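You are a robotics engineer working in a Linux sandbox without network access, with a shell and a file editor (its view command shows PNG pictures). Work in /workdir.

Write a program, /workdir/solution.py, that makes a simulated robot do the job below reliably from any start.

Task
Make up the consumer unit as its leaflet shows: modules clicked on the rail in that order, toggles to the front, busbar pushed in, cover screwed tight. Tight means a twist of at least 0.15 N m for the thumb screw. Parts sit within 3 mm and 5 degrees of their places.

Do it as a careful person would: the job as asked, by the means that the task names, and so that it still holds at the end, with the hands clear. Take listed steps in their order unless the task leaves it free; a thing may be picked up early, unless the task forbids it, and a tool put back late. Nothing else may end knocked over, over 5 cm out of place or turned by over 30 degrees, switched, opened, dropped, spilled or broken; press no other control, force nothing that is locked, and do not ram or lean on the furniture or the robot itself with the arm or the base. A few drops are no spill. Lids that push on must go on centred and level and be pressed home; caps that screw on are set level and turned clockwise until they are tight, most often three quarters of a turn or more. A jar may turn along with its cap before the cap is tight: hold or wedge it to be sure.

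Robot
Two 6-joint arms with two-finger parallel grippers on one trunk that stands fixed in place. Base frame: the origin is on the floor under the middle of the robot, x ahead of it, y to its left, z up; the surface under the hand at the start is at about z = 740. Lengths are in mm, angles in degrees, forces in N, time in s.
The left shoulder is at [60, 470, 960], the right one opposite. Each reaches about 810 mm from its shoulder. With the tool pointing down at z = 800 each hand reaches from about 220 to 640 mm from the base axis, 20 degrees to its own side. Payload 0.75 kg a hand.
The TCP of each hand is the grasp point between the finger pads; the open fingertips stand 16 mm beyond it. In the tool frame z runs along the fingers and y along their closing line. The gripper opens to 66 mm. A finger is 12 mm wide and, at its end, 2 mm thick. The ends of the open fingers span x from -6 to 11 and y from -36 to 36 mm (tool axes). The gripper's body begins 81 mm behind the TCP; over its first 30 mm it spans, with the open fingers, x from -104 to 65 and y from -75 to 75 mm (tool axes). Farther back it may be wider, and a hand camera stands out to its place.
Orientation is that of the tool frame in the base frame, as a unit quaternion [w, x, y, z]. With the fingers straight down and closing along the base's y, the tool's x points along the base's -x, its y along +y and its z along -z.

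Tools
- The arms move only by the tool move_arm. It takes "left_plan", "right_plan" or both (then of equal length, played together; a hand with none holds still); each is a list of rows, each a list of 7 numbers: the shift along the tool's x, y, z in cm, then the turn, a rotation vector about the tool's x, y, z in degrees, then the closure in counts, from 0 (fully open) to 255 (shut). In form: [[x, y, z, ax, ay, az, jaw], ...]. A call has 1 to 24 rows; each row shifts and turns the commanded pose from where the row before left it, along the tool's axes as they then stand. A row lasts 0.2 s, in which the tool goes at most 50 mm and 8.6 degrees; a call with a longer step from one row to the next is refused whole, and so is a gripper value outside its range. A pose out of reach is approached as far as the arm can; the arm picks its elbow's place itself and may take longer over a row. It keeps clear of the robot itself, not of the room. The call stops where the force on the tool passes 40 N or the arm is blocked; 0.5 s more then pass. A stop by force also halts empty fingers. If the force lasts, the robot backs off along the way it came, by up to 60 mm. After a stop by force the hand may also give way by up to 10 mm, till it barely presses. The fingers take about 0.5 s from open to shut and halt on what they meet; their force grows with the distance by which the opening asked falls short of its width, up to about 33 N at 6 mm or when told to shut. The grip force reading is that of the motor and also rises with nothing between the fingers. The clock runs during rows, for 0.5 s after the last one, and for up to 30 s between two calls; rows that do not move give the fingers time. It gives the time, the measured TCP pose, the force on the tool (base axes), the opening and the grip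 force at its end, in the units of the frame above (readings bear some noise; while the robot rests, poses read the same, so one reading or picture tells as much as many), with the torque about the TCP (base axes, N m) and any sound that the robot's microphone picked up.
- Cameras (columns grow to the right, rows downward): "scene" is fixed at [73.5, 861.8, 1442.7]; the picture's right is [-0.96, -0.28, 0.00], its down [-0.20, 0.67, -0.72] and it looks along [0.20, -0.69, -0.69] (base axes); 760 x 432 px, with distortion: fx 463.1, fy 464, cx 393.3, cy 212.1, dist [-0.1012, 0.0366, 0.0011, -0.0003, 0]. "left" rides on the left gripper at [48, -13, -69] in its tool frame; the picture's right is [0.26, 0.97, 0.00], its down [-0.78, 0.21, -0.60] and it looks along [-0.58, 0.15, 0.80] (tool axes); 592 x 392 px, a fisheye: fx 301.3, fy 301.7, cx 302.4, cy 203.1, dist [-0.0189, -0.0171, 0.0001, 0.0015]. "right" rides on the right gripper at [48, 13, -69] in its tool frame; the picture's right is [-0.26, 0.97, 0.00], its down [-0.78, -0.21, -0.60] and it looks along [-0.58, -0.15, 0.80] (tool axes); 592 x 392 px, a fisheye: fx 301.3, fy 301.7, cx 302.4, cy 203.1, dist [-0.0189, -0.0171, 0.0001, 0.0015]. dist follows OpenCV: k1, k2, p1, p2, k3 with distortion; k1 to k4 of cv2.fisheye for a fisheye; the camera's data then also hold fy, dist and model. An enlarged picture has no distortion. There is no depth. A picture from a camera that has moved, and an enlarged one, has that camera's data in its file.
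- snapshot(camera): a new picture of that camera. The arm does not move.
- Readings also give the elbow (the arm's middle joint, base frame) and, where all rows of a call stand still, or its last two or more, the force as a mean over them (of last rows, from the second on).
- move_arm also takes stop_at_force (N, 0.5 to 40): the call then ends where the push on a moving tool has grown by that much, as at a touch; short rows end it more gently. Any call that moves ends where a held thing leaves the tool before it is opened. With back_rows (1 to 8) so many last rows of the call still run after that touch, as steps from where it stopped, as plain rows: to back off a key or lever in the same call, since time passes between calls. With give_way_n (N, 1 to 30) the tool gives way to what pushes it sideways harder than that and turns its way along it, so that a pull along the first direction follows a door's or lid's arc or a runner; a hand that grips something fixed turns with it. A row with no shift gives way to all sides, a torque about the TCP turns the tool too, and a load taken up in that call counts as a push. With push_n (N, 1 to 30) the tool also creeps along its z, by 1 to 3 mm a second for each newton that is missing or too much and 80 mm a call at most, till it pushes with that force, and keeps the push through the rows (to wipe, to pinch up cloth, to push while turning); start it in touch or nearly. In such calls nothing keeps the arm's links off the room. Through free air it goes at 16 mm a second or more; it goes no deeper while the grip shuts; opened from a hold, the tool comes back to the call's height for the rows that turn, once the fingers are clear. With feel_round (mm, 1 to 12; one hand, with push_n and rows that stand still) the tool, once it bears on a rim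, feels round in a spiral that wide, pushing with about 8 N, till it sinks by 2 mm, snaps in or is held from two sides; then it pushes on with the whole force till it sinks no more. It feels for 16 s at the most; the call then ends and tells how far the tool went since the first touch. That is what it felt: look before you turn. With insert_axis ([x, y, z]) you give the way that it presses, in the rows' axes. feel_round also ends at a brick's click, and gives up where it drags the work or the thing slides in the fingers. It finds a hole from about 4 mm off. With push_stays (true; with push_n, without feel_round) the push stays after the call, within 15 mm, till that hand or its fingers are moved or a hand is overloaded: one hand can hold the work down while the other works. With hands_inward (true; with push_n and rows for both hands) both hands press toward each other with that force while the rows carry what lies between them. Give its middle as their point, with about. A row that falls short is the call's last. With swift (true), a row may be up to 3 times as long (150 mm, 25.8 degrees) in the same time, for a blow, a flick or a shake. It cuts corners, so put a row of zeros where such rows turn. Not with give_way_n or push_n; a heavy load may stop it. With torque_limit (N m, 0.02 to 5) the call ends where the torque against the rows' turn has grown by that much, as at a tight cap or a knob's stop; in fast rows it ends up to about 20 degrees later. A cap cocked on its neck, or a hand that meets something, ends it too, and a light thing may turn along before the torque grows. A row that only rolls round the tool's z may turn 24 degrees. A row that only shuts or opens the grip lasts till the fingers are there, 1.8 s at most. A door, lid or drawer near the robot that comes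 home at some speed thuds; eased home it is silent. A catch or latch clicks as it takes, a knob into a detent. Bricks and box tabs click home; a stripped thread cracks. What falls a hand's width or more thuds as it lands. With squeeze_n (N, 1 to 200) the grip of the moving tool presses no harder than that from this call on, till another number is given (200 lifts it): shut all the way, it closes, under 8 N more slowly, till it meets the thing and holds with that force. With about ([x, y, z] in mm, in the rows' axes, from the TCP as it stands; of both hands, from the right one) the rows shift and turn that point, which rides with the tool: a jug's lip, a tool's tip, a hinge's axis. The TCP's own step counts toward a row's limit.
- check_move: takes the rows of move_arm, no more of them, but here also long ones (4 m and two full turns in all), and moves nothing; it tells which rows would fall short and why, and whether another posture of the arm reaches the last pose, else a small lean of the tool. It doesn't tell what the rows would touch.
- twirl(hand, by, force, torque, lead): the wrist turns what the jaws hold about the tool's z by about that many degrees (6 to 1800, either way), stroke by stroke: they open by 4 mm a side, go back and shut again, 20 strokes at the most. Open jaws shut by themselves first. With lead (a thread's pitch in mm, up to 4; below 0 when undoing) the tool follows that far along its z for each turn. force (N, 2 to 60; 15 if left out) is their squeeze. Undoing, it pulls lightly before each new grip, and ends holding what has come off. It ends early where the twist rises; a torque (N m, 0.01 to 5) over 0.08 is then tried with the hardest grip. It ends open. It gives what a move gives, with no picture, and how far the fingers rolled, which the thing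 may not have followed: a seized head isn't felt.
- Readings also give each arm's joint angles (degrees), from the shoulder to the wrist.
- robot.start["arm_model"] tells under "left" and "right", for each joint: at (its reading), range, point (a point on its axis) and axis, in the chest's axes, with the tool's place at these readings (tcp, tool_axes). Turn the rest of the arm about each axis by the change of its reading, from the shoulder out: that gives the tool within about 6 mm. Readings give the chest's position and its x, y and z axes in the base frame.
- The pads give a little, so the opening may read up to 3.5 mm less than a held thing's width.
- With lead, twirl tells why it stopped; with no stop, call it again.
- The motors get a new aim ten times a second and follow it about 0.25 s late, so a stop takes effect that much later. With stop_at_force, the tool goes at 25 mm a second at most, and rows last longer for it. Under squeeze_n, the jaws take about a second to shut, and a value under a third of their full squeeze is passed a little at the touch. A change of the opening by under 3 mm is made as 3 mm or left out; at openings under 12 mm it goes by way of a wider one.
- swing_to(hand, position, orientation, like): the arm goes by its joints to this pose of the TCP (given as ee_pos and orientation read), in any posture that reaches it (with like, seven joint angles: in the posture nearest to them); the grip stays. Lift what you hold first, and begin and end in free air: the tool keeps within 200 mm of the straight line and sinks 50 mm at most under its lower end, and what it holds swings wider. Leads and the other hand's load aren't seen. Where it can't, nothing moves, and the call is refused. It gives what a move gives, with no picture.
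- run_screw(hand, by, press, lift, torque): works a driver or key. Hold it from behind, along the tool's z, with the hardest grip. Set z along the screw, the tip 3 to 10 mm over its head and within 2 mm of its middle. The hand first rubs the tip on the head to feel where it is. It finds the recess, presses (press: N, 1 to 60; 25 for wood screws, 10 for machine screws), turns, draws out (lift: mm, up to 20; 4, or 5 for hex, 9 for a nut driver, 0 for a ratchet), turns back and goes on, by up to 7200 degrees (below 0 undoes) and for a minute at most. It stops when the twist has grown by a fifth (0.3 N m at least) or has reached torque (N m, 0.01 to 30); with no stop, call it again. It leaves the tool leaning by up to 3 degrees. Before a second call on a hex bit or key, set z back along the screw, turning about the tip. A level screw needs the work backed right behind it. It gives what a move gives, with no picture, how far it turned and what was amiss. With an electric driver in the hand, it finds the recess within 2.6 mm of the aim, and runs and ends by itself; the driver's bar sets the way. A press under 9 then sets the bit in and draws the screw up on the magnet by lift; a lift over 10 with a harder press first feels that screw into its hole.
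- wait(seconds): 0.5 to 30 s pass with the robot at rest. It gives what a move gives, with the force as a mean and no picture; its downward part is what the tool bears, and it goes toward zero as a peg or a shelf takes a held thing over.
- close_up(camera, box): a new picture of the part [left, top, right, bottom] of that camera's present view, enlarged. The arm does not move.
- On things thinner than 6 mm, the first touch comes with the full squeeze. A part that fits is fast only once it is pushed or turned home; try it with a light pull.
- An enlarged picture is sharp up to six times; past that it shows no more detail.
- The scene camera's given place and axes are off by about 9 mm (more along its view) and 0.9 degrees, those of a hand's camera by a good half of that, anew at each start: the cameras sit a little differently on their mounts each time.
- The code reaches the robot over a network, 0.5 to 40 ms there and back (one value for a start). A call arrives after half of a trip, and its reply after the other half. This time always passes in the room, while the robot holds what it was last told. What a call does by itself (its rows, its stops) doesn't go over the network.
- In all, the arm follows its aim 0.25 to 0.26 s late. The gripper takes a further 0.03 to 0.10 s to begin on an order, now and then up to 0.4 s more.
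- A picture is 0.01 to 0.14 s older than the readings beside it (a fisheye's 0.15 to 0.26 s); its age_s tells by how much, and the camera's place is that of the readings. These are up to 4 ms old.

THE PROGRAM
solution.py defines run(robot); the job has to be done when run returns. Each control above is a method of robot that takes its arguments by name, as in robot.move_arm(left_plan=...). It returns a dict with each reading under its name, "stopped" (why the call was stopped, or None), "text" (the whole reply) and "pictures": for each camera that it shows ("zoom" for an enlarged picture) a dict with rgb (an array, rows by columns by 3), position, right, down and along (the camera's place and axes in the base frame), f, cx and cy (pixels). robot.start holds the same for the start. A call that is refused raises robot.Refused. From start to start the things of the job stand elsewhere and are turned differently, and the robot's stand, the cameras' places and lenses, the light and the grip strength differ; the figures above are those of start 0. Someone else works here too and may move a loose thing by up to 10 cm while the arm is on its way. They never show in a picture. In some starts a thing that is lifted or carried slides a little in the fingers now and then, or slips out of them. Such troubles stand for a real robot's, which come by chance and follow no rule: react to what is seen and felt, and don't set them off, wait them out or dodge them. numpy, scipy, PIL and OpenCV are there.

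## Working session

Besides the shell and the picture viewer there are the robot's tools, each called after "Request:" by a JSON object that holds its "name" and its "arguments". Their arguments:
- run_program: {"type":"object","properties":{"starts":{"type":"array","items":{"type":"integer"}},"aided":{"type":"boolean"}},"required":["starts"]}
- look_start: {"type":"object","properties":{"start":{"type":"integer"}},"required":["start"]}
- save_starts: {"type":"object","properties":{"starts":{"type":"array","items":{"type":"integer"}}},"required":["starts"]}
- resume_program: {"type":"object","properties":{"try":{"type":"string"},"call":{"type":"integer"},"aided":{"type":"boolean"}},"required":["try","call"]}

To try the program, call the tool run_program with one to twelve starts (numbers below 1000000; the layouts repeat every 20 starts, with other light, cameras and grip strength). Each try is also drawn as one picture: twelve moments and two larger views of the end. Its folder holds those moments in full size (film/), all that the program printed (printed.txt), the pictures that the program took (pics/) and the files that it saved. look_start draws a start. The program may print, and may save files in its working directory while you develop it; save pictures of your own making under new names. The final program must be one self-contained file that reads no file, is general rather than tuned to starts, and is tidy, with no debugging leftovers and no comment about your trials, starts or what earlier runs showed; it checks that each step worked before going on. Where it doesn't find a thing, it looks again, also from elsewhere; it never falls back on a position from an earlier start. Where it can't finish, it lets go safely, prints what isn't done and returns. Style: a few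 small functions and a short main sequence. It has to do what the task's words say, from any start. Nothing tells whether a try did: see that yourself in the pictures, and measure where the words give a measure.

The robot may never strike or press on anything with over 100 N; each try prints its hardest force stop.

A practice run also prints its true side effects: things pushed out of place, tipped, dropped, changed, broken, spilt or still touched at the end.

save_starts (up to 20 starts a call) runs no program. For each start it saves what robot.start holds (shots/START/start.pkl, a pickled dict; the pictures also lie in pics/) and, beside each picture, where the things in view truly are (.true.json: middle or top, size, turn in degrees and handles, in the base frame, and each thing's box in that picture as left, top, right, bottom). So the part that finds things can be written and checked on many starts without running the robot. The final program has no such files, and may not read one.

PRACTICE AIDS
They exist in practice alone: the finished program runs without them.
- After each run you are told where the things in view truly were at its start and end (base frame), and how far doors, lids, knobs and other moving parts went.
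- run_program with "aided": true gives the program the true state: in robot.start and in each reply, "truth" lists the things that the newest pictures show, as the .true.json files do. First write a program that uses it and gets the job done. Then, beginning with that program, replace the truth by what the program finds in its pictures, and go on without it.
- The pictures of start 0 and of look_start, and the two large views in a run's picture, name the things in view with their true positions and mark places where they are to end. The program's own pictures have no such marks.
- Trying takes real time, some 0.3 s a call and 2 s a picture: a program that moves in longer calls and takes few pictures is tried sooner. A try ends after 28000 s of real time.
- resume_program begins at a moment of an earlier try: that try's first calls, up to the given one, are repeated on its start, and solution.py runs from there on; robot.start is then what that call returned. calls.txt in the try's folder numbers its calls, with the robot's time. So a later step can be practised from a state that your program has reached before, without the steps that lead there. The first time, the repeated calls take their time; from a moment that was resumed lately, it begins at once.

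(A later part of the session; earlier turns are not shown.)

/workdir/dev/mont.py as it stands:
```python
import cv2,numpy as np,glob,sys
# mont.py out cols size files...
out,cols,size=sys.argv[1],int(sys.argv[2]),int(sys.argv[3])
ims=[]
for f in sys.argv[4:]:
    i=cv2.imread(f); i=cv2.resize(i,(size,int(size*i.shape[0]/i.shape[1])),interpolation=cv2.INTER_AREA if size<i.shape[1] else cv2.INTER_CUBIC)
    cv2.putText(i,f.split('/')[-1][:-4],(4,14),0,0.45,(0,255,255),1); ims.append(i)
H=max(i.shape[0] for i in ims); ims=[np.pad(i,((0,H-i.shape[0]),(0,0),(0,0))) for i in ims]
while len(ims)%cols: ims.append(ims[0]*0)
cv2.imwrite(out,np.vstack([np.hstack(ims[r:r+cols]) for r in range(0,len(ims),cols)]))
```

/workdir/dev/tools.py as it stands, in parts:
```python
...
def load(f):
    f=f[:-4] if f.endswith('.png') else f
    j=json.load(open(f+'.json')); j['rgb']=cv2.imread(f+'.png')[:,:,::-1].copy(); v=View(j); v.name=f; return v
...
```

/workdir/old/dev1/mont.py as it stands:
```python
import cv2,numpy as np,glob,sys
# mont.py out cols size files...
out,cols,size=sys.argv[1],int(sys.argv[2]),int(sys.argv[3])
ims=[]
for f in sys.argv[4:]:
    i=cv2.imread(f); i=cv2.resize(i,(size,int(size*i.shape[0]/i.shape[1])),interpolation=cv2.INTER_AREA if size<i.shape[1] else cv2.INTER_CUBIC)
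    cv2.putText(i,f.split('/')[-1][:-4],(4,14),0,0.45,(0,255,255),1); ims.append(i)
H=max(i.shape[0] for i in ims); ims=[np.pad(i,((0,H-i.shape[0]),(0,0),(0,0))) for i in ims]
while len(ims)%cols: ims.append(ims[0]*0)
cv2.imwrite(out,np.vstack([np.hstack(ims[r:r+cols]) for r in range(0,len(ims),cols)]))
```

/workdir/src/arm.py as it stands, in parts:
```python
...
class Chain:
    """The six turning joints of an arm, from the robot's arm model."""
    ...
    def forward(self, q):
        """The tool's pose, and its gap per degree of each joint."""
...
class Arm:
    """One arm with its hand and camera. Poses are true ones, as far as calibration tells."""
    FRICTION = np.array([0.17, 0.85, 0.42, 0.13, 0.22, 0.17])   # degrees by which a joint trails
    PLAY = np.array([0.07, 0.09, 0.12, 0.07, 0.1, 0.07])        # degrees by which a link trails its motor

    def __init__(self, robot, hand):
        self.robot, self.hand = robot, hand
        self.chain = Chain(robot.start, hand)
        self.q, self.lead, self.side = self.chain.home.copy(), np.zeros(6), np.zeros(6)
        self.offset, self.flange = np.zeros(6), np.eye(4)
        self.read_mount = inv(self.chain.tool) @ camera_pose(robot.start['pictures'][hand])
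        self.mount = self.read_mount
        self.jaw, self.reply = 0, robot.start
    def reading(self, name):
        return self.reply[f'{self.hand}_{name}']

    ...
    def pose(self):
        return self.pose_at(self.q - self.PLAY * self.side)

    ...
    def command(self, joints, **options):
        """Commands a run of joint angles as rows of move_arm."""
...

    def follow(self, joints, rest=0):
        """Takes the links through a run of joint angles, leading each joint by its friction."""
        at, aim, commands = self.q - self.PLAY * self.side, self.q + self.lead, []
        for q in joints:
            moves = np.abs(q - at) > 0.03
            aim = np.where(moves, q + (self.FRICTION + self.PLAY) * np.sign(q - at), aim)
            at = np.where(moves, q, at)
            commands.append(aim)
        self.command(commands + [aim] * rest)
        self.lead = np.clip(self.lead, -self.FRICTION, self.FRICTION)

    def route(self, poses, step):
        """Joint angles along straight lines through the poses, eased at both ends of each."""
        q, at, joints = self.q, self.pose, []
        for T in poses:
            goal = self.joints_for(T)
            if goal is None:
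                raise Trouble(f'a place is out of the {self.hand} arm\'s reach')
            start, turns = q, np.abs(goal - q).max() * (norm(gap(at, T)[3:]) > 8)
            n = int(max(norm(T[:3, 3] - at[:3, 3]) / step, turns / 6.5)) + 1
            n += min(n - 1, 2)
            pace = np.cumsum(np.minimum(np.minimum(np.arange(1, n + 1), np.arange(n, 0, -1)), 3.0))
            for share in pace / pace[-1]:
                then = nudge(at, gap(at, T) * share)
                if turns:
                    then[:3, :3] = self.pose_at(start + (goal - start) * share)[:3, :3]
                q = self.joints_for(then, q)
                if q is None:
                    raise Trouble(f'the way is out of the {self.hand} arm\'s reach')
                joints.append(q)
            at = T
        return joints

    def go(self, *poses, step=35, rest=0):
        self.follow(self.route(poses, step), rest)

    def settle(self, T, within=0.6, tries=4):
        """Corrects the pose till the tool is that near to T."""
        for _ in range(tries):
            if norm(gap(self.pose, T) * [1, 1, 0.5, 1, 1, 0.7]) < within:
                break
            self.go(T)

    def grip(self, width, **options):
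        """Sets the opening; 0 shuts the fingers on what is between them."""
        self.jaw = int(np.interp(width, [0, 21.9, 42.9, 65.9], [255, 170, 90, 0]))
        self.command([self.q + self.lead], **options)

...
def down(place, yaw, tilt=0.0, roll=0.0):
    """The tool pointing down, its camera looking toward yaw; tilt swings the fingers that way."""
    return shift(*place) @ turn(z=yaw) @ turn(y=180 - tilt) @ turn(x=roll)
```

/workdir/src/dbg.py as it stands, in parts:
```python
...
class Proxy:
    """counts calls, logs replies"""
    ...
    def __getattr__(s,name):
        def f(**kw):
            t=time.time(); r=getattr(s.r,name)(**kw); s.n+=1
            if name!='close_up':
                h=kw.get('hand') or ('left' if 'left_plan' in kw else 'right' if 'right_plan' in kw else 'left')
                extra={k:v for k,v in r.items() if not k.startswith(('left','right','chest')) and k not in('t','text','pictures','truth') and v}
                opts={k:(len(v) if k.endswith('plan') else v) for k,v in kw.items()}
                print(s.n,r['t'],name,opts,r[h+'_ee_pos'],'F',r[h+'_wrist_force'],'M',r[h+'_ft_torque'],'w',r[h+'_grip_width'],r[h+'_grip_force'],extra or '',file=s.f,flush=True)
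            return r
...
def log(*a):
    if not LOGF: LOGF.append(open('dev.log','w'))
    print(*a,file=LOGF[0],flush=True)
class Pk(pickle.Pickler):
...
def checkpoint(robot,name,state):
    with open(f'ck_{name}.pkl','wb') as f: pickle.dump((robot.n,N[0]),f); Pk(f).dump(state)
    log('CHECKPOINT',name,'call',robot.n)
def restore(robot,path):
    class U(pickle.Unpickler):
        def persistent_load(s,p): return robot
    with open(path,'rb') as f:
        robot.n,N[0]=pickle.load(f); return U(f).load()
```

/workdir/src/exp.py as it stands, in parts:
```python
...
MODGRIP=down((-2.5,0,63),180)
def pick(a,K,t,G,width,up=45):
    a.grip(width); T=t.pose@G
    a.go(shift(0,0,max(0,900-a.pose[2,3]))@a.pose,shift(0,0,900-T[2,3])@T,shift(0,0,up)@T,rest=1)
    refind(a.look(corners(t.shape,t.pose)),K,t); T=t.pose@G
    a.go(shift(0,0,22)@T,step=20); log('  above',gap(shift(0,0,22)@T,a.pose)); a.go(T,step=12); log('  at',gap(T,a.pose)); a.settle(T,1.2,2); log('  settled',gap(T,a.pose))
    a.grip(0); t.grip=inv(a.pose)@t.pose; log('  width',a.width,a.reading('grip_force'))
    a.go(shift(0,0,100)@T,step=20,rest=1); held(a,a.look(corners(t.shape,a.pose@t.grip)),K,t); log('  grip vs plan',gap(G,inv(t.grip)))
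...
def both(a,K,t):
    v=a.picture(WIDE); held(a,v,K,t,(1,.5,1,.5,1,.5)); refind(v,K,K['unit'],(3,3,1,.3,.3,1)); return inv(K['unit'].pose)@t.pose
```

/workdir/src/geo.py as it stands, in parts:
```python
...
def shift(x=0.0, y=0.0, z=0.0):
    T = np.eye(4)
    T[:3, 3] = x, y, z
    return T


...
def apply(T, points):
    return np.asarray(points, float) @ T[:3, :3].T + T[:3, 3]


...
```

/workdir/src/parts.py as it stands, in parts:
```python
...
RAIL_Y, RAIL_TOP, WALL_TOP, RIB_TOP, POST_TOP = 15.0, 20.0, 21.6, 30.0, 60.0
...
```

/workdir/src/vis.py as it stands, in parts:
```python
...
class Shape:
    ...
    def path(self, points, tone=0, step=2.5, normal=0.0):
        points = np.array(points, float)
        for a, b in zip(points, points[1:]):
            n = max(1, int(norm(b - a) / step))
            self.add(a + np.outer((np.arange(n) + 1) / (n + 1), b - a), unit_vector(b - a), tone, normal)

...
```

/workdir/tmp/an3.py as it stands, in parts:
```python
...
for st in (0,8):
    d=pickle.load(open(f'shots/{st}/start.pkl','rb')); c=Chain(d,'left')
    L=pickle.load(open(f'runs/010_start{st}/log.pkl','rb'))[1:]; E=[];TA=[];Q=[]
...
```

```bash
cd /workdir; cat > tmp/t.py <<'E'
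import pickle,numpy as np,cv2
np.set_printoptions(precision=2,suppress=True,linewidth=200)
im=np.full((6*160,6*260,3),255,np.uint8)
for si,st in enumerate((15,4)):
    D=pickle.load(open(f'runs/013_start{st}/log.pkl','rb'))
    for k in range(3):
        E=[d for d in D if d[0]==('tri',k)]; C=np.array([d[1] for d in E]); Q=np.array([d[2] for d in E]); c0=(C.max(0)+C.min(0))/2
        for j in range(6):
            s=np.ptp(C[:,j])/2; o=np.array([j*260+130,(si*3+k)*160+80])
            P=(np.c_[(C[:,j]-c0[j])/s*120,-(C[:,j]-Q[:,j])*(50 if j in(1,2) else 120)]+o).astype(np.int32)
            cv2.line(im,tuple(o-[125,0]),tuple(o+[125,0]),(180,180,180)); cv2.polylines(im,[P],False,(0,0,200),1,cv2.LINE_AA)
            for p in P: cv2.circle(im,tuple(p),2,(0,0,0),-1)
        print(st,k,c0.round(0))
        for t in ('dith1','dith2'):
            e=np.array([d[1]-d[2] for d in D if d[0]==(t,k)]); print(' ',t,e.mean(0),e.std(0))
        for t in ('z30_3','z10_1','z0_8','z0_12'):
            e=np.array([d[1]-d[2] for d in D if d[0]==(t,k)]); print(' ',t,*e[:2])
cv2.imwrite('tmp/a.png',im)
E
python tmp/t.py
```

```text
15 0 [ 23.  -8. 137.   0.  52. 113.]
  dith1 [ 0.17 -0.66 -0.06  0.49  0.18 -0.04] [0.06 0.06 0.08 0.03 0.08 0.1 ]
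  dith2 [ 0.09 -0.41  0.08  0.34  0.04 -0.17] [0.11 0.05 0.04 0.07 0.14 0.17]
  z30_3 [ 0.45 -1.05 -0.5   0.1   0.72  0.07] [ 0.39 -0.87 -0.54  0.1   0.58  0.02]
  z10_1 [ 0.48  0.41  0.38 -0.   -0.17  0.15] [ 0.3   0.43  0.52  0.13 -0.29  0.06]
  z0_8 [ 0.36  0.47  0.32  0.08 -0.02 -0.01] [ 0.33  0.51  0.4   0.08 -0.14  0.12]
  z0_12 [ 0.31  0.41  0.34  0.14 -0.09  0.06] [ 0.36  0.37  0.42  0.08 -0.03  0.15]
15 1 [ 47.  18. 101.   0.  61. 137.]
  dith1 [ 0.1  -1.01  0.    0.6  -0.   -0.17] [0.05 0.31 0.08 0.11 0.03 0.08]
  dith2 [ 0.11 -0.81 -0.08  0.6  -0.04 -0.18] [0.03 0.04 0.05 0.06 0.04 0.23]
  z30_3 [-0.12 -1.79 -0.62  0.69  0.55 -0.26] [-0.03 -1.76 -0.58  0.69  0.48 -0.17]
  z10_1 [-0.04 -0.09  0.31  0.64 -0.36 -0.17] [-0.01 -0.15  0.47  0.65 -0.34 -0.14]
  z0_8 [-0.1   0.08  0.29  0.8  -0.16 -0.33] [-0.06 -0.03  0.45  0.79 -0.45 -0.28]
  z0_12 [-0.05  0.06  0.35  0.8  -0.2  -0.28] [-0.03  0.07  0.36  0.8  -0.23 -0.26]
15 2 [ 55.  46.  54.   0.  81. 145.]
  dith1 [ 0.01 -1.98 -0.07  0.66 -0.02  0.02] [0.01 0.13 0.15 0.08 0.08 0.05]
  dith2 [ 0.05 -1.44  0.18  0.6  -0.21 -0.04] [0.03 0.22 0.15 0.14 0.14 0.09]
  z30_3 [ 0.08 -2.1  -0.36  0.54  0.17 -0.13] [ 0.07 -2.07 -0.56  0.54  0.33 -0.14]
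  z10_1 [ 0.09 -1.4   0.25  0.45 -0.33 -0.05] [ 0.06 -1.36  0.76  0.61 -0.66 -0.02]
  z0_8 [ 0.04 -1.01  0.52  0.55 -0.42 -0.21] [ 0.03 -0.95  0.65  0.67 -0.62 -0.07]
  z0_12 [ 0.1  -0.94  0.39  0.55 -0.35  0.01] [ 0.03 -0.92  0.4   0.67 -0.4  -0.08]
4 0 [ 23.  -8. 137.   0.  52. 113.]
  dith1 [ 0.06 -0.27 -0.05 -0.65  0.24  0.53] [0.05 0.26 0.19 0.08 0.02 0.15]
  dith2 [ 0.14 -0.06  0.08 -0.77 -0.07  0.54] [0.07 0.07 0.22 0.05 0.16 0.08]
  z30_3 [ 0.27 -0.5  -0.77 -0.71  0.91  0.16] [ 0.17 -0.66 -0.37 -0.73  0.41  0.48]
  z10_1 [ 0.26  0.55  0.37 -0.73 -0.04  0.28] [ 0.46  0.91  0.67 -0.73 -0.71  0.8 ]
  z0_8 [ 0.07  0.77  0.48 -0.75 -0.38  0.44] [ 0.37  0.63  0.41 -0.76 -0.17  0.75]
  z0_12 [ 0.11  0.8   0.33 -0.75 -0.26  0.41] [ 0.15  0.59  0.79 -0.75 -0.51  0.61]
4 1 [ 47.  18. 101.   0.  61. 137.]
  dith1 [ 0.07 -0.68  0.21 -0.04 -0.05  0.09] [0.06 0.43 0.2  0.08 0.07 0.07]
  dith2 [ 0.1  -0.32  0.07 -0.07 -0.08  0.13] [0.02 0.05 0.25 0.1  0.11 0.03]
  z30_3 [-0.09 -1.35 -0.03  0.2   0.11 -0.01] [-0.04 -1.45 -0.05  0.21  0.23  0.04]
  z10_1 [-0.06  0.35  0.79  0.15 -0.57  0.03] [-0.2   0.41  0.55  0.15 -0.39 -0.11]
  z0_8 [-0.02  0.62  0.47  0.16 -0.41  0.07] [-0.17  0.52  0.63  0.16 -0.46 -0.09]
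  z0_12 [-0.06  0.55  0.58  0.17 -0.21  0.02] [-0.18  0.46  0.72  0.16 -0.49 -0.09]
4 2 [ 55.  46.  53.   0.  81. 145.]
  dith1 [ 0.02 -1.65  0.56  0.15 -0.11  0.07] [0.1  0.18 0.2  0.04 0.18 0.1 ]
  dith2 [-0.1  -1.03  0.32  0.07 -0.13 -0.14] [0.12 0.24 0.18 0.02 0.25 0.07]
  z30_3 [-0.03 -1.55  0.32  0.24 -0.09 -0.21] [-0.04 -1.5  -0.15  0.22  0.22 -0.15]
  z10_1 [-0.03 -1.    1.52  0.17 -0.89 -0.13] [ 0.   -0.81  1.65  0.09 -0.97 -0.01]
  z0_8 [-0.06 -0.49  0.84  0.19 -0.61 -0.25] [-0.06 -0.46  1.12  0.21 -0.8  -0.09]
  z0_12 [-0.03 -0.46  0.54  0.17 -0.45 -0.06] [-0.04 -0.4   0.29  0.17 -0.26 -0.07]
```

View /workdir/tmp/a.png

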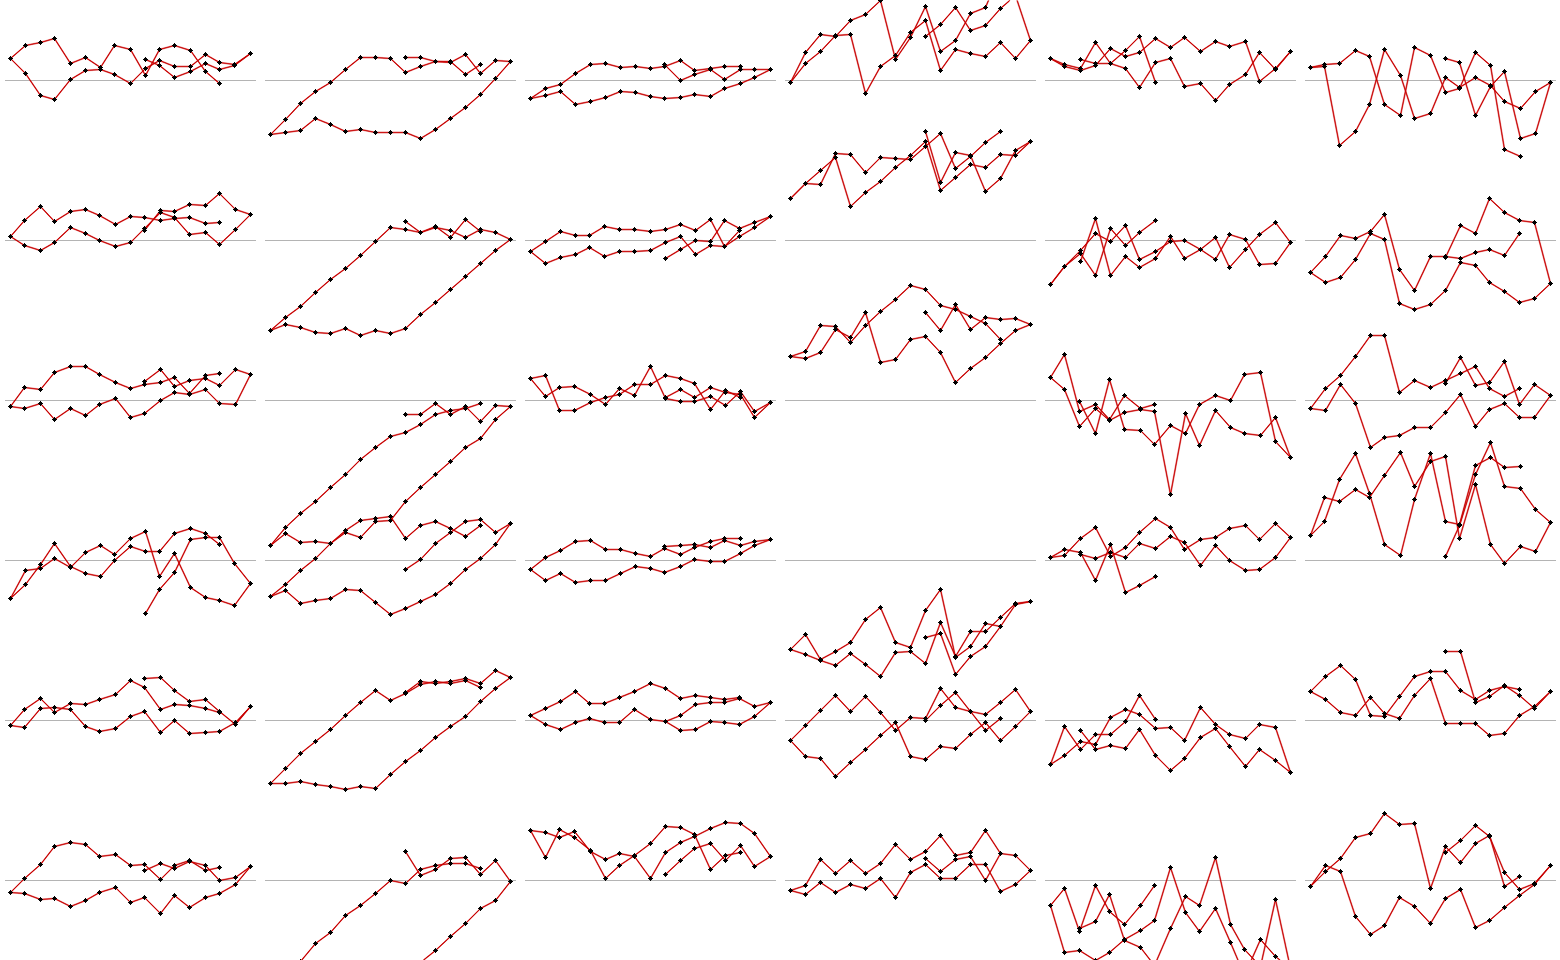

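```bash
cd /workdir; cat > tmp/t.py <<'E'
import sys; sys.path.insert(0,'src')
from dbg import *
im=np.full((4*170,6*260,3),255,np.uint8)
for si,st in enumerate((15,4)):
    c=Chain(pickle.load(open(f'shots/{st}/start.pkl','rb')),'left')
    D=pickle.load(open(f'runs/013_start{st}/log.pkl','rb'))
    for k in range(2):
        E=[d for d in D if d[0]==('tri',k)]; C=np.array([d[1] for d in E]); Q=np.array([d[2] for d in E]); c0=(C.max(0)+C.min(0))/2
        tau=np.array([-(c.forward(d[2])[1].T@np.r_[np.array(d[3])/1000/np.radians(1),d[4]]) for d in E])
        e=C-Q
        print(st,k,'slope',np.array([np.polyfit(e[:,j],tau[:,j],1)[0] for j in range(6)]),'corr',np.array([np.corrcoef(e[:,j],tau[:,j])[0,1] for j in range(6)]),'tau sd',tau.std(0))
        for j in range(6):
            s=np.ptp(C[:,j])/2; o=np.array([j*260+130,(si*2+k)*170+85])
            P=(np.c_[(C[:,j]-c0[j])/s*120,-tau[:,j]/abs(tau[:,j]).max()*75]+o).astype(np.int32)
            cv2.line(im,tuple(o-[125,0]),tuple(o+[125,0]),(180,180,180)); cv2.polylines(im,[P],False,(0,0,200),1,cv2.LINE_AA)
            cv2.putText(im,'%.2f'%abs(tau[:,j]).max(),tuple(o-[125,70]),0,.4,(0,0,0))
cv2.imwrite('tmp/a.png',im)
E
python tmp/t.py
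```

```text
15 0 slope [ 0.6   2.03  4.17  0.52  0.84 -0.  ] corr [ 0.33  0.97  0.79  0.65  0.29 -0.02] tau sd [0.21 1.29 1.42 0.17 0.38 0.04]
15 1 slope [ 1.12  1.98  3.96  0.35 -0.32  0.1 ] corr [ 0.46  0.93  0.59  0.35 -0.07  0.57] tau sd [0.27 1.8  1.67 0.16 0.64 0.04]
4 0 slope [ 0.25  1.9   4.06  0.49 -0.57  0.06] corr [ 0.18  0.96  0.69  0.44 -0.17  0.29] tau sd [0.26 1.27 1.6  0.2  0.48 0.06]
4 1 slope [ 1.26  1.96  5.72  0.59 -1.09  0.14] corr [ 0.5   0.9   0.74  0.61 -0.21  0.51] tau sd [0.32 1.82 1.95 0.18 0.77 0.05]
```

View /workdir/tmp/a.png

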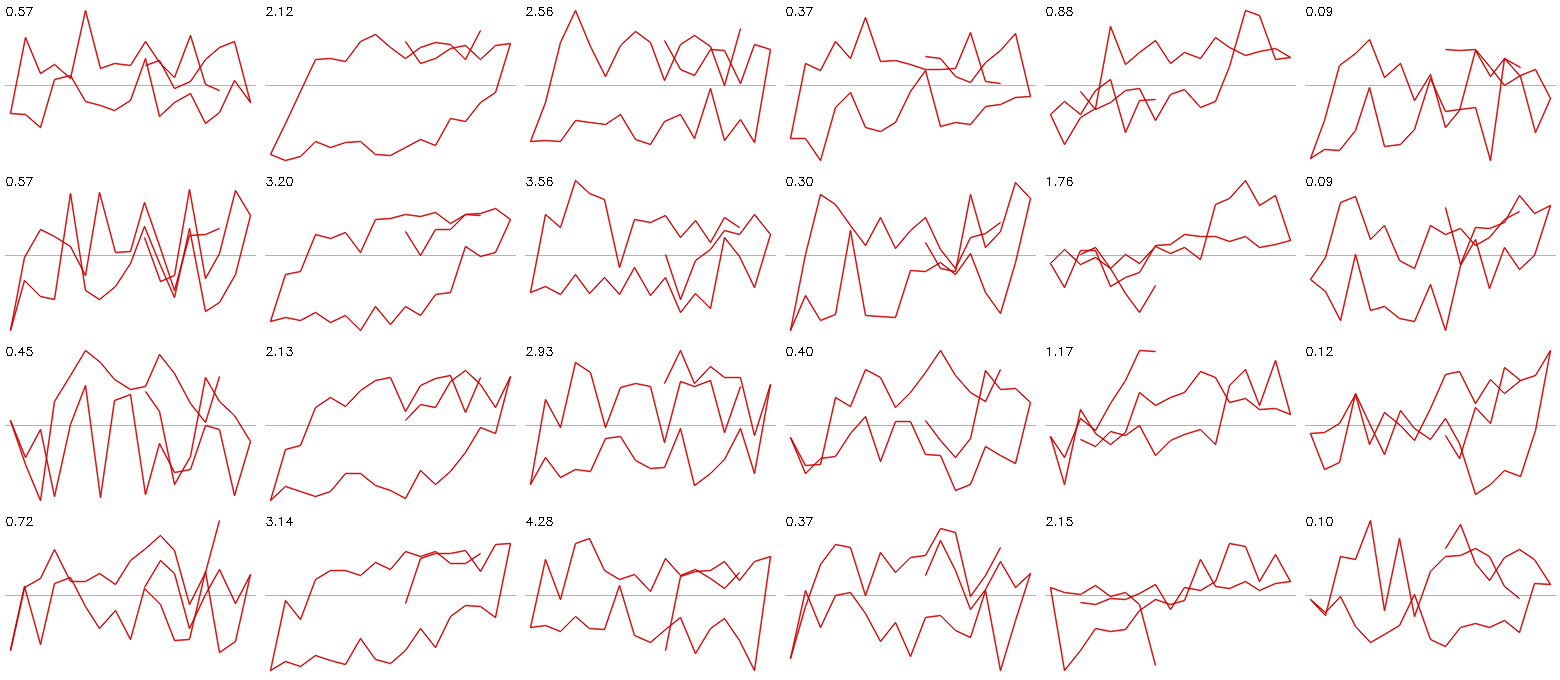

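```bash
cd /workdir; python - <<'E'
s=open('src/arm.py').read()
s=s.replace('''    FRICTION = np.array([0.17, 0.85, 0.42, 0.13, 0.22, 0.17])   # degrees by which a joint trails
    PLAY = np.array([0.07, 0.09, 0.12, 0.07, 0.1, 0.07])        # degrees by which a link trails its motor
''','''    PLAY = np.array([0.05, 0.08, 0.1, 0.05, 0.06, 0.05])      # degrees by which a link trails its motor
    STIFFNESS = np.array([1.6, 2.0, 5.5, 0.6, 1.5, 0.12])     # N m per degree
''')
a=s.index('    def follow('); b=s.index('    def route(')
s=s[:a]+'''    def band(self, q):
        """The least and the most by which a command can lead a joint that friction still holds."""
        reach = norm(self.chain.forward(q)[0][:2, 3] - self.chain.points[0, :2])
        friction = np.array([0.06, 0.25 + 0.0017 * reach, 0.22, 0.06, 0.06, 0.06])
        sag = np.array([0, 0.6 - 0.003 * reach, 0, 0, 0, 0])
        return sag - friction, sag + friction

    def follow(self, joints, rest=1, push=None, **options):
        """Takes the links through a run of joint angles, leading each joint by its friction. With
        push (a force, or one for each step), the tool bears on what it touches with that force."""
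        joints = list(joints) + [joints[-1]] * rest
        forces = np.zeros((1, 3)) if push is None else np.atleast_2d(push)
        at, aim, commands = self.q - self.PLAY * self.side, self.q + self.lead, []
        for i, q in enumerate(joints):
            low, high = self.band(q) + q + np.outer([-1, 1], self.PLAY)
            aim = np.select([q - at > 0.04, q - at < -0.04], [high, low], np.clip(aim, low, high))
            at = np.where(np.abs(q - at) > 0.04, q, at)
            torque = forces[min(i, len(forces) - 1)] @ self.chain.forward(q)[1][:3] / np.radians(1000)
            commands.append(aim + torque / self.STIFFNESS)
        self.command(commands, **options)
        if push is None:
            self.lead = np.clip(self.lead, *self.band(self.q))

'''+s[b:]
s=s.replace('''    def go(self, *poses, step=35, rest=0):
        self.follow(self.route(poses, step), rest)''','''    def go(self, *poses, step=35, **options):
        self.follow(self.route(poses, step), **options)''')
open('src/arm.py','w').write(s)
E
cat > solution.py <<'E'
import sys; sys.path.insert(0,'/workdir/src')
from exp import *
def run(robot):
    robot=Proxy(robot); L,R,K=restore(robot,'/workdir/runs/012_start15/ck_cal.pkl')
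    t=K['red']; U=K['unit']; D=[]
    L.grip(0); T=down(apply(U.pose,[10,-45,4+16.4]),90); L.go(shift(0,0,60)@T,shift(0,0,5)@T)
    rng=np.random.default_rng(0)
    for f in [(0,0,-4),(0,0,-10),(0,0,-16),(0,0,-22)]+[(*rng.uniform(-7,7,2),-rng.uniform(16,24)) for i in range(14)]+[(0,0,-10),(0,0,-3)]:
        L.go(T,push=f); D.append((L.q,L.lead,L.reading('wrist_force'),L.reading('ft_torque'))); log(np.array(f),L.reading('wrist_force'),gap(T,L.pose))
    pickle.dump(D,open('log.pkl','wb'))
    L.go(shift(0,0,60)@T)
    pick(L,K,t,MODGRIP,62)
    seat=shift(-81,RAIL_Y,14.5)
    def at(dx=0,dy=0,dz=0): return U.pose@shift(dx,dy,dz)@seat@inv(t.grip)
    def rel(): return gap(seat,inv(U.pose)@L.pose@t.grip)
    L.go(at(4,0,85),at(4,0,16)); log('rel',gap(seat,both(L,K,t)))
    L.go(at(0,0,9),step=4); log(rel()); L.settle(at(0,0,9)); log('rel',gap(seat,both(L,K,t)))
    checkpoint(robot,'hover',(L,R,K))
    L.go(at(0,0,4),step=2,push=(0,0,-2)); log('down',rel(),L.reading('wrist_force'))
    for y in (-1,-2,0,1,2,0):
        if rel()[2]<3: break
        L.go(at(0,y,2),step=1,push=(0,0,-4)); log('wig',y,rel(),L.reading('wrist_force'))
    log('rel',gap(seat,both(L,K,t)))
    for f in 4,8,12,16,20,24,28:
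        L.go(at(0,0,0),push=(0,0,-f)); log(f,rel(),L.reading('wrist_force'),[k for k in L.reply if 'sound' in k or 'heard' in k])
    log('rel',gap(seat,both(L,K,t)))
    L.go(at(),push=(0,0,-3))
    checkpoint(robot,'pressed',(L,R,K))
    for x in (3,6,9,6,3,0):
        L.go(at(x),push=(0,0,-3),step=2); log('slide',x,rel(),L.reading('wrist_force'))
        if x==9: log('rel',gap(seat,both(L,K,t)))
    L.go(at(0,0,8),push=(0,0,0),step=2); log('pull',rel(),L.reading('wrist_force')); log('rel',gap(seat,both(L,K,t)))
    L.go(at(),push=(0,0,0)); L.grip(62); L.go(at(0,0,50))
E
```

```text
(no output)
```

Request:
{"name": "resume_program", "arguments": {"try": "012_start15", "call": 16}}

```text
start 15: the program crashed; ended at 33 s after 5 calls; force stops 1, the hardest at 49 N; side effects: none; picture: runs/014_start15/film.png
truly, at the start (base frame, mm): consumer unit middle [300.0, 360.0, 779.0], turned -90.0 degrees; comb busbar middle [450.0, 391.0, 756.0], turned -90.0 degrees; unit cover middle [308.0, 645.0, 778.0], turned -90.0 degrees; red main switch middle [406.0, 171.0, 785.0], turned -90.0 degrees; black trip switch middle [272.0, 120.0, 785.0], turned -90.0 degrees; blue breaker middle [407.0, 61.0, 785.0], turned -90.0 degrees; yellow breaker middle [408.0, -34.0, 785.0], turned -90.0 degrees; blue breaker middle [272.0, 10.0, 785.0], turned -90.0 degrees; green breaker middle [407.0, 111.0, 785.0], turned -90.0 degrees; yellow breaker middle [271.0, 180.0, 785.0], turned -90.0 degrees; green breaker middle [272.0, 60.0, 785.0], turned -90.0 degrees; blank module middle [407.0, 11.0, 781.0], turned -90.0 degrees; thumb screw middle [445.0, 286.0, 765.0], turned -90.0 degrees; thumb screw middle [446.0, 233.0, 765.0], turned -90.0 degrees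; consumer unit kit board middle [330.0, 360.0, 751.0], turned -90.0 degrees; consumer unit leaflet middle [625.0, 239.0, 873.0], turned -86.0 degrees
truly, at the end (base frame, mm): consumer unit middle [300.0, 360.0, 779.0], turned -90.0 degrees; comb busbar middle [450.0, 391.0, 756.0], turned -90.0 degrees; unit cover middle [308.0, 645.0, 778.0], turned -90.0 degrees; red main switch middle [406.0, 171.0, 785.0], turned -90.0 degrees; black trip switch middle [272.0, 120.0, 785.0], turned -90.0 degrees; blue breaker middle [407.0, 61.0, 785.0], turned -90.0 degrees; yellow breaker middle [408.0, -34.0, 785.0], turned -90.0 degrees; blue breaker middle [272.0, 10.0, 785.0], turned -90.0 degrees; green breaker middle [407.0, 111.0, 785.0], turned -90.0 degrees; yellow breaker middle [271.0, 180.0, 785.0], turned -90.0 degrees; green breaker middle [272.0, 60.0, 785.0], turned -90.0 degrees; blank module middle [407.0, 11.0, 781.0], turned -90.0 degrees; thumb screw middle [445.0, 286.0, 765.0], turned -90.0 degrees; thumb screw middle [446.0, 233.0, 765.0], turned -90.0 degrees; consumer unit kit board middle [330.0, 360.0, 751.0], turned -90.0 degrees; consumer unit leaflet middle [625.0, 239.0, 873.0], turned -86.0 degrees
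Traceback (most recent call last):
  File "solution.py", line 9, in run
    L.go(T,push=f); D.append((L.q,L.lead,L.reading('wrist_force'),L.reading('ft_torque'))); log(np.array(f),L.reading('wrist_force'),gap(T,L.pose))
    ~~~~^^^^^^^^^^
  File "/workdir/src/arm.py", line 177, in go
    self.follow(self.route(poses, step), **options)
    ~~~~~~~~~~~^^^^^^^^^^^^^^^^^^^^^^^^^^^^^^^^^^^^
  File "/workdir/src/arm.py", line 150, in follow
    self.command(commands, **options)
    ~~~~~~~~~~~~^^^^^^^^^^^^^^^^^^^^^
  File "/workdir/src/arm.py", line 129, in command
    raise Trouble(f'the {self.hand} arm was stopped: {self.reply["stopped"]}')
arm.Trouble: the left arm was stopped: stopped in row 2 (left hand): the force on the tool passed its limit at 49 N (the readings are from after the stop); the commanded pose is now the measured one
```

```bash
cd /workdir/runs/014*; cat dev.log; grep -n "{'[a-z]*': '" calls.log | grep -iv "^$" | cut -c1-400 | tail
```

```text
[ 0  0 -4] [2.4, -1.0, 22.6] [-0.67 -0.41  0.37  0.06 -0.   -0.29]
[  0   0 -10] [-7.9, 4.4, 31.6] [-0.67 -0.35  0.33  0.06  0.01 -0.37]
5:21 33.0 move_arm {'left_plan': 2} [254.0, 351.1, 768.2] F [-0.2, -0.9, 18.8] M [0.26, 0.22, -0.05] w 0.3 0.9 {'stopped': 'stopped in row 2 (left hand): the force on the tool passed its limit at 49 N (the readings are from after the stop); the commanded pose is now the measured one', 'stops so far': '1, the hardest at 49 N', 'stopped in row 2 (left hand)': 'the force on the tool passed its limit 
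```

```bash
cd /workdir/runs/014*; cut -c1-150 calls.log; cd /workdir; python - <<'E'
s=open('solution.py').read()
a=s.index("    for f in [(0,0,-4)"); b=s.index("    pickle.dump(D")
s=s[:a]+'''    for f in [(0,0,-1),(0,0,-3),(0,0,-5),(0,0,-7)]+[(*rng.uniform(-3,3,2),-rng.uniform(4,9)) for i in range(16)]+[(0,0,-5),(0,0,-1)]:
        L.go(T,push=f); D.append((L.q,L.lead,L.reading('wrist_force'),L.reading('ft_torque'))); log(np.array(f),L.reading('wrist_force'),gap(T,L.pose))
'''+s[b:]
s=s.replace("L.go(shift(0,0,60)@T,shift(0,0,5)@T)","L.go(shift(0,0,60)@T,shift(0,0,15)@T); L.go(shift(0,0,6)@T,step=3); log(gap(T,L.pose),L.reading('wrist_force'))")
s=s.replace("for f in 4,8,12,16,20,24,28:\n","for f in 4,6,8,10,12,14,16,18,20:\n        if L.reading('wrist_force')[2]>31: break\n").replace("push=(0,0,-4)","push=(0,0,-2)").replace("push=(0,0,-3)","push=(0,0,-1)")
open('solution.py','w').write(s)
s=open('src/dbg.py').read()
s=s.replace("if not k.startswith(('left','right','chest')) and","if not k.startswith(('left','right','chest','stopped in','stops so')) and")
open('src/dbg.py','w').write(s)
E
```

```text
17 27.6 move_arm {'left_plan': 1} [295.5, 347.9, 943.4] F [-0.9, 2.3, 1.5] M [0.07, 0.41, -0.11] w 0.0 24.4 
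18 30.2 move_arm {'left_plan': 10} [258.3, 349.2, 774.0] F [2.8, -0.9, 7.2] M [0.21, 0.32, 0.06] w 0.0 24.0 
19 31.1 move_arm {'left_plan': 2} [254.3, 351.1, 768.3] F [2.4, -1.0, 22.6] M [0.08, 0.29, -0.05] w 0.0 24.1 
20 32.0 move_arm {'left_plan': 2} [254.4, 351.1, 768.3] F [-7.9, 4.4, 31.6] M [-0.03, 0.23, -0.04] w 0.0 24.0 
21 33.0 move_arm {'left_plan': 2} [254.0, 351.1, 768.2] F [-0.2, -0.9, 18.8] M [0.26, 0.22, -0.05] w 0.3 0.9 {'stopped': 'stopped in row 2 (left hand)
```

Request:
{"name": "resume_program", "arguments": {"try": "012_start15", "call": 16}}

```text
start 15: the program ran to its end; ended at 108 s after 70 calls; force stops 0; side effects: none; picture: runs/015_start15/film.png
truly, at the start (base frame, mm): consumer unit middle [300.0, 360.0, 779.0], turned -90.0 degrees; comb busbar middle [450.0, 391.0, 756.0], turned -90.0 degrees; unit cover middle [308.0, 645.0, 778.0], turned -90.0 degrees; red main switch middle [406.0, 171.0, 785.0], turned -90.0 degrees; black trip switch middle [272.0, 120.0, 785.0], turned -90.0 degrees; blue breaker middle [407.0, 61.0, 785.0], turned -90.0 degrees; yellow breaker middle [408.0, -34.0, 785.0], turned -90.0 degrees; blue breaker middle [272.0, 10.0, 785.0], turned -90.0 degrees; green breaker middle [407.0, 111.0, 785.0], turned -90.0 degrees; yellow breaker middle [271.0, 180.0, 785.0], turned -90.0 degrees; green breaker middle [272.0, 60.0, 785.0], turned -90.0 degrees; blank module middle [407.0, 11.0, 781.0], turned -90.0 degrees; thumb screw middle [445.0, 286.0, 765.0], turned -90.0 degrees; thumb screw middle [446.0, 233.0, 765.0], turned -90.0 degrees; consumer unit kit board middle [330.0, 360.0, 751.0], turned -90.0 degrees; consumer unit leaflet middle [625.0, 239.0, 873.0],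 turned -86.0 degrees
truly, at the end (base frame, mm): consumer unit middle [298.0, 358.0, 779.0], turned -89.0 degrees; comb busbar middle [450.0, 391.0, 756.0], turned -90.0 degrees; unit cover middle [308.0, 645.0, 778.0], turned -90.0 degrees; red main switch middle [312.0, 440.0, 799.0], turned -89.0 degrees; black trip switch middle [272.0, 119.0, 785.0], turned -90.0 degrees; blue breaker middle [407.0, 60.0, 785.0], turned -90.0 degrees; yellow breaker middle [408.0, -35.0, 785.0], turned -90.0 degrees; blue breaker middle [273.0, 9.0, 785.0], turned -90.0 degrees; green breaker middle [407.0, 110.0, 785.0], turned -90.0 degrees; yellow breaker middle [271.0, 179.0, 785.0], turned -90.0 degrees; green breaker middle [272.0, 59.0, 785.0], turned -90.0 degrees; blank module middle [408.0, 10.0, 781.0], turned -90.0 degrees; thumb screw middle [446.0, 286.0, 765.0], turned -90.0 degrees; thumb screw middle [446.0, 233.0, 765.0], turned -90.0 degrees; consumer unit kit board middle [330.0, 360.0, 751.0], turned -90.0 degrees; consumer unit leaflet middle [625.0, 239.0, 873.0], turned -86.0 degrees
```

```bash
cd /workdir/runs/015*; cat dev.log; grep "} *$" calls.log | cut -c1-400 | tail
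```

```text
[-0.76  0.17  4.76  0.02  0.02 -0.15] [1.8, -1.9, 5.6]
[ 0  0 -1] [-11.0, 8.3, 21.7] [-1.61  0.99  0.41  0.29  0.32 -0.19]
[ 0  0 -3] [-9.4, 5.5, 23.5] [-1.61  1.18  0.3  -0.02  0.55 -0.21]
[ 0  0 -5] [-9.7, 8.8, 28.2] [-1.68  1.28  0.17 -0.    0.57 -0.21]
[ 0  0 -7] [-8.2, 8.6, 31.5] [-1.56  1.47  0.16  0.05  0.54 -0.12]
[ 0.82 -1.38 -4.2 ] [-13.6, 12.7, 25.8] [-1.71  1.32  0.11  0.01  0.58 -0.36]
[-2.9   1.88 -8.56] [-6.9, 7.1, 30.5] [-1.64  1.44  0.11  0.06  0.55 -0.28]
[ 0.64  1.38 -6.72] [-8.7, 3.0, 29.9] [-1.64  1.44  0.11  0.06  0.55 -0.28]
[ 2.61  1.9  -4.01] [-14.8, 4.2, 25.5] [-1.82  1.3   0.05  0.02  0.61 -0.45]
[ 2.14 -2.8  -7.65] [-8.0, 10.4, 37.0] [-1.71  1.5   0.05  0.08  0.57 -0.46]
[-1.95  2.18 -6.71] [-8.0, 5.0, 30.0] [-1.71  1.5   0.05  0.08  0.57 -0.46]
[-1.2  -0.46 -4.14] [-7.3, 9.9, 28.9] [-1.69  1.46  0.06  0.07  0.57 -0.45]
[-2.25  1.02 -7.24] [1.0, 4.7, 35.5] [-1.68  1.48  0.06  0.25  0.46 -0.44]
[ 0.69 -0.7  -8.99] [-6.7, 6.0, 32.7] [-1.68  1.48  0.06  0.25  0.46 -0.44]
[ 2.89  1.11 -7.25] [-11.2, 4.5, 31.8] [-1.55  1.41  0.03  0.24  0.42 -0.44]
[ 1.13 -0.67 -4.68] [-12.2, 8.4, 25.8] [-1.55  1.41  0.03  0.24  0.42 -0.44]
[ 1.33  0.15 -5.55] [-6.3, 5.7, 31.4] [-1.55  1.41  0.03  0.24  0.42 -0.44]
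[-0.08  2.34 -8.67] [-5.6, 0.6, 33.3] [-1.18  1.18  0.03  0.17  0.32 -0.44]
[-0.85  0.43 -5.61] [-9.4, 8.1, 30.5] [-1.18  1.18  0.03  0.17  0.32 -0.44]
[ 0.57 -0.97 -5.96] [-3.9, 5.9, 31.2] [-1.18  1.18  0.03  0.17  0.32 -0.44]
[ 2.34 -1.64 -7.12] [-11.7, 10.2, 26.5] [-1.18  1.18  0.03  0.17  0.32 -0.44]
[ 0  0 -5] [-2.2, 4.4, 31.5] [-1.39  1.24 -0.09  0.2   0.37 -0.46]
[ 0  0 -1] [-8.8, 5.9, 21.9] [-1.39  1.24 -0.09  0.2   0.37 -0.46]
  refind red 0.82 [-1.5  -2.82  1.14 -0.48 -0.14 -0.03] 1
  above [-0.19 -0.47  0.63  0.28 -0.   -0.02]
  at [-1.15 -1.07 -1.3   0.11  0.32 -0.36]
  settled [-0.01  0.44  1.05 -0.19 -0.12  0.12]
  width 44.4 32.9
  held red 0.80 [ 1.11  0.45  0.46 -0.18 -0.11 -0.03] 2
  grip vs plan [-1.87  0.26  1.7   0.41 -0.36  0.08]
  held red 0.80 [-0.11 -0.12 -0.03  0.11 -0.01  0.08] 3
  refind unit 0.92 [ 2.76 -0.77 -0.32  0.26 -0.11  0.15] 4
rel [ 6.26 -3.72 16.55 -0.27 -0.79  0.03]
[ 2.09 -2.34  8.35 -0.35 -0.48  0.07]
  held red 0.81 [ 0.04 -0.01 -0.    0.01  0.02 -0.02] 5
  refind unit 0.92 [ 0.38  0.08  0.55  0.03 -0.15  0.  ] 6
rel [-0.81  1.95  9.87  0.15  0.07  0.01]
CHECKPOINT hover call 60
down [ 0.91 -1.05  4.58  0.08 -0.19  0.21] [1.7, -0.9, 4.5]
wig -1 [ 0.99 -0.68  2.83  0.41 -0.32  0.07] [3.3, -1.0, 3.5]
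  held red 0.81 [-0.07 -0.03  0.01  0.01 -0.04 -0.01] 7
  refind unit 0.93 [ 0.37  0.06  0.57  0.08 -0.14  0.01] 8
rel [-0.17 -0.57  2.32  0.29 -0.25  0.09]
4 [ 0.28 -1.81  0.   -0.1  -0.26  0.08] [-4.9, 2.1, 8.0] []
6 [ 0.32 -2.01 -0.29 -0.16 -0.25  0.08] [-9.6, 3.6, 11.5] []
8 [ 0.43 -1.78 -0.3  -0.15 -0.25  0.08] [-5.7, 2.6, 14.6] []
10 [ 0.44 -1.71 -0.68 -0.16 -0.25  0.08] [-8.9, 2.3, 14.1] []
12 [ 0.45 -1.62 -0.7  -0.16 -0.25  0.08] [-4.1, 2.0, 20.9] []
14 [ 0.09 -2.07 -1.84 -0.37 -0.07  0.16] [-4.9, 3.9, 20.2] ['heard']
16 [ 0.4  -2.11 -1.83 -0.38 -0.17  0.08] [-0.1, 1.1, 6.3] []
18 [ 0.4  -2.11 -1.83 -0.38 -0.17  0.08] [0.9, 1.5, 9.5] []
20 [ 0.4  -2.11 -1.83 -0.38 -0.17  0.08] [3.1, 2.4, 9.6] []
  held red 0.78 [ 0.16 -0.14 -0.19  0.14  0.19 -0.04] 9
  refind unit 0.92 [-1.1  -0.15 -0.9  -0.03  0.13  0.03] 10
rel [-0.32 -0.12 -0.58 -0.02 -0.3   0.09]
CHECKPOINT pressed call 74
slide 3 [ 0.4   0.17 -0.55  0.13 -0.15  0.18] [6.2, 8.1, -11.0]
slide 6 [ 0.37 -0.04 -0.56  0.11  0.07  0.17] [1.5, 13.8, -0.3]
slide 9 [ 0.17 -0.04 -0.58  0.16  0.47  0.25] [-3.8, 20.3, 3.7]
  held red 0.78 [ 0.71  0.17  0.04 -0.14  0.79 -0.01] 11
  refind unit 0.92 [ 0.72 -0.4   0.22  0.   -0.07  0.06] 12
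rel [-0.25 -0.14 -0.63  0.02 -0.31  0.14]
slide 6 [ 0.23 -0.11 -0.64  0.13  0.29  0.18] [-3.5, 15.1, -1.6]
slide 3 [ 0.22 -0.11 -0.64  0.13  0.29  0.19] [-2.1, 8.1, 0.7]
slide 0 [ 0.79 -0.28 -0.64  0.07 -0.04  0.11] [5.2, 1.7, -16.5]
pull [ 2.28 -4.71  3.31 -0.68 -0.39  0.66] [4.0, -0.6, -25.8]
  held red 0.79 [-1.07 -0.49  0.38  0.49 -1.1  -0.12] 13
  refind unit 0.92 [-2.57 -0.13  2.46  0.72  0.09  0.63] 14
rel [-0.32 -0.28 -0.53 -0.06  0.06  0.11]
69 88.2 move_arm {'left_plan': 2} [315.8, 446.4, 826.9] F [-4.9, 3.9, 20.2] M [-0.21, 0.13, 0.07] w 44.4 33.2 {'heard': 'snap'}
```

```bash
cd /workdir/runs/015*; sed -n '/^62 /,/^86 /p' calls.log | cut -c1-170; ls; python /workdir/dev/mont.py /workdir/tmp/a.png 3 520 ov/001*.jpg ov/002*.jpg ov/005*.jpg ov/006*.jpg ov/009*.jpg ov/010*.jpg
```

```text
62 82.2 move_arm {'left_plan': 6} [314.8, 446.2, 830.1] F [3.3, -1.0, 3.5] M [0.11, 0.23, 0.05] w 44.4 32.6 
64 83.5 move_arm {'left_plan': 2} [315.4, 446.2, 828.5] F [-4.9, 2.1, 8.0] M [0.15, 0.34, -0.01] w 44.4 32.8 
65 84.4 move_arm {'left_plan': 2} [315.7, 446.1, 828.4] F [-9.6, 3.6, 11.5] M [-0.05, -0.14, 0.01] w 44.4 32.9 
66 85.4 move_arm {'left_plan': 2} [315.9, 446.0, 828.4] F [-5.7, 2.6, 14.6] M [-0.03, 0.32, 0.03] w 44.4 32.3 
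67 86.3 move_arm {'left_plan': 2} [316.0, 446.1, 828.0] F [-8.9, 2.3, 14.1] M [-0.02, -0.36, -0.02] w 44.4 32.6 
68 87.3 move_arm {'left_plan': 2} [316.1, 446.1, 828.0] F [-4.1, 2.0, 20.9] M [0.07, 0.46, 0.02] w 44.4 33.2 
69 88.2 move_arm {'left_plan': 2} [315.8, 446.4, 826.9] F [-4.9, 3.9, 20.2] M [-0.21, 0.13, 0.07] w 44.4 33.2 {'heard': 'snap'}
70 89.2 move_arm {'left_plan': 2} [315.8, 446.4, 826.9] F [-0.1, 1.1, 6.3] M [0.2, -0.68, -0.02] w 44.4 33.1 
71 90.1 move_arm {'left_plan': 2} [315.8, 446.4, 826.9] F [0.9, 1.5, 9.5] M [0.24, -0.18, -0.01] w 44.4 32.6 
72 91.1 move_arm {'left_plan': 2} [315.7, 446.4, 826.9] F [3.1, 2.4, 9.6] M [-0.04, -0.36, 0.0] w 44.4 32.9 
74 92.4 move_arm {'left_plan': 2} [315.6, 446.2, 827.0] F [9.5, 1.3, -13.6] M [-0.03, -0.06, -0.03] w 44.4 33.3 
75 93.7 move_arm {'left_plan': 4} [315.6, 446.1, 827.1] F [6.2, 8.1, -11.0] M [-0.14, 0.37, -0.03] w 44.4 32.6 
76 95.5 move_arm {'left_plan': 6} [315.7, 445.9, 827.2] F [1.5, 13.8, -0.3] M [-0.21, 0.31, 0.07] w 44.4 32.4 
77 97.6 move_arm {'left_plan': 8} [315.8, 445.7, 827.3] F [-3.8, 20.3, 3.7] M [-0.23, -0.26, -0.01] w 44.4 33.0 
79 100.1 move_arm {'left_plan': 7} [315.9, 445.4, 827.5] F [-3.5, 15.1, -1.6] M [-0.25, -0.19, -0.06] w 44.4 32.8 
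80 101.4 move_arm {'left_plan': 4} [315.9, 445.4, 827.4] F [-2.1, 8.1, 0.7] M [0.44, 0.03, -0.07] w 44.4 33.0 
81 102.4 move_arm {'left_plan': 2} [315.7, 445.4, 827.3] F [5.2, 1.7, -16.5] M [0.24, -0.57, -0.05] w 44.4 32.5 
82 104.5 move_arm {'left_plan': 8} [312.7, 444.3, 831.7] F [4.0, -0.6, -25.8] M [0.24, -0.81, 0.02] w 44.4 32.9 
84 105.8 move_arm {'left_plan': 2} [312.5, 444.2, 831.6] F [13.4, 1.1, -16.3] M [0.48, 0.27, -0.04] w 44.4 33.4 
85 106.7 move_arm {'left_plan': 1} [313.4, 440.7, 834.6] F [3.9, -1.6, -6.1] M [0.06, -0.13, 0.01] w 62.6 0.0 
86 108.0 move_arm {'left_plan': 4} [311.1, 442.2, 882.7] F [-0.2, -0.3, -8.7] M [-0.05, -0.42, 0.03] w 62.6 0.1 
calls.log
calls.txt
ck_hover.pkl
ck_pressed.pkl
dev.log
film
film.png
log.pkl
ov
pics
printed.txt
solution.py
```

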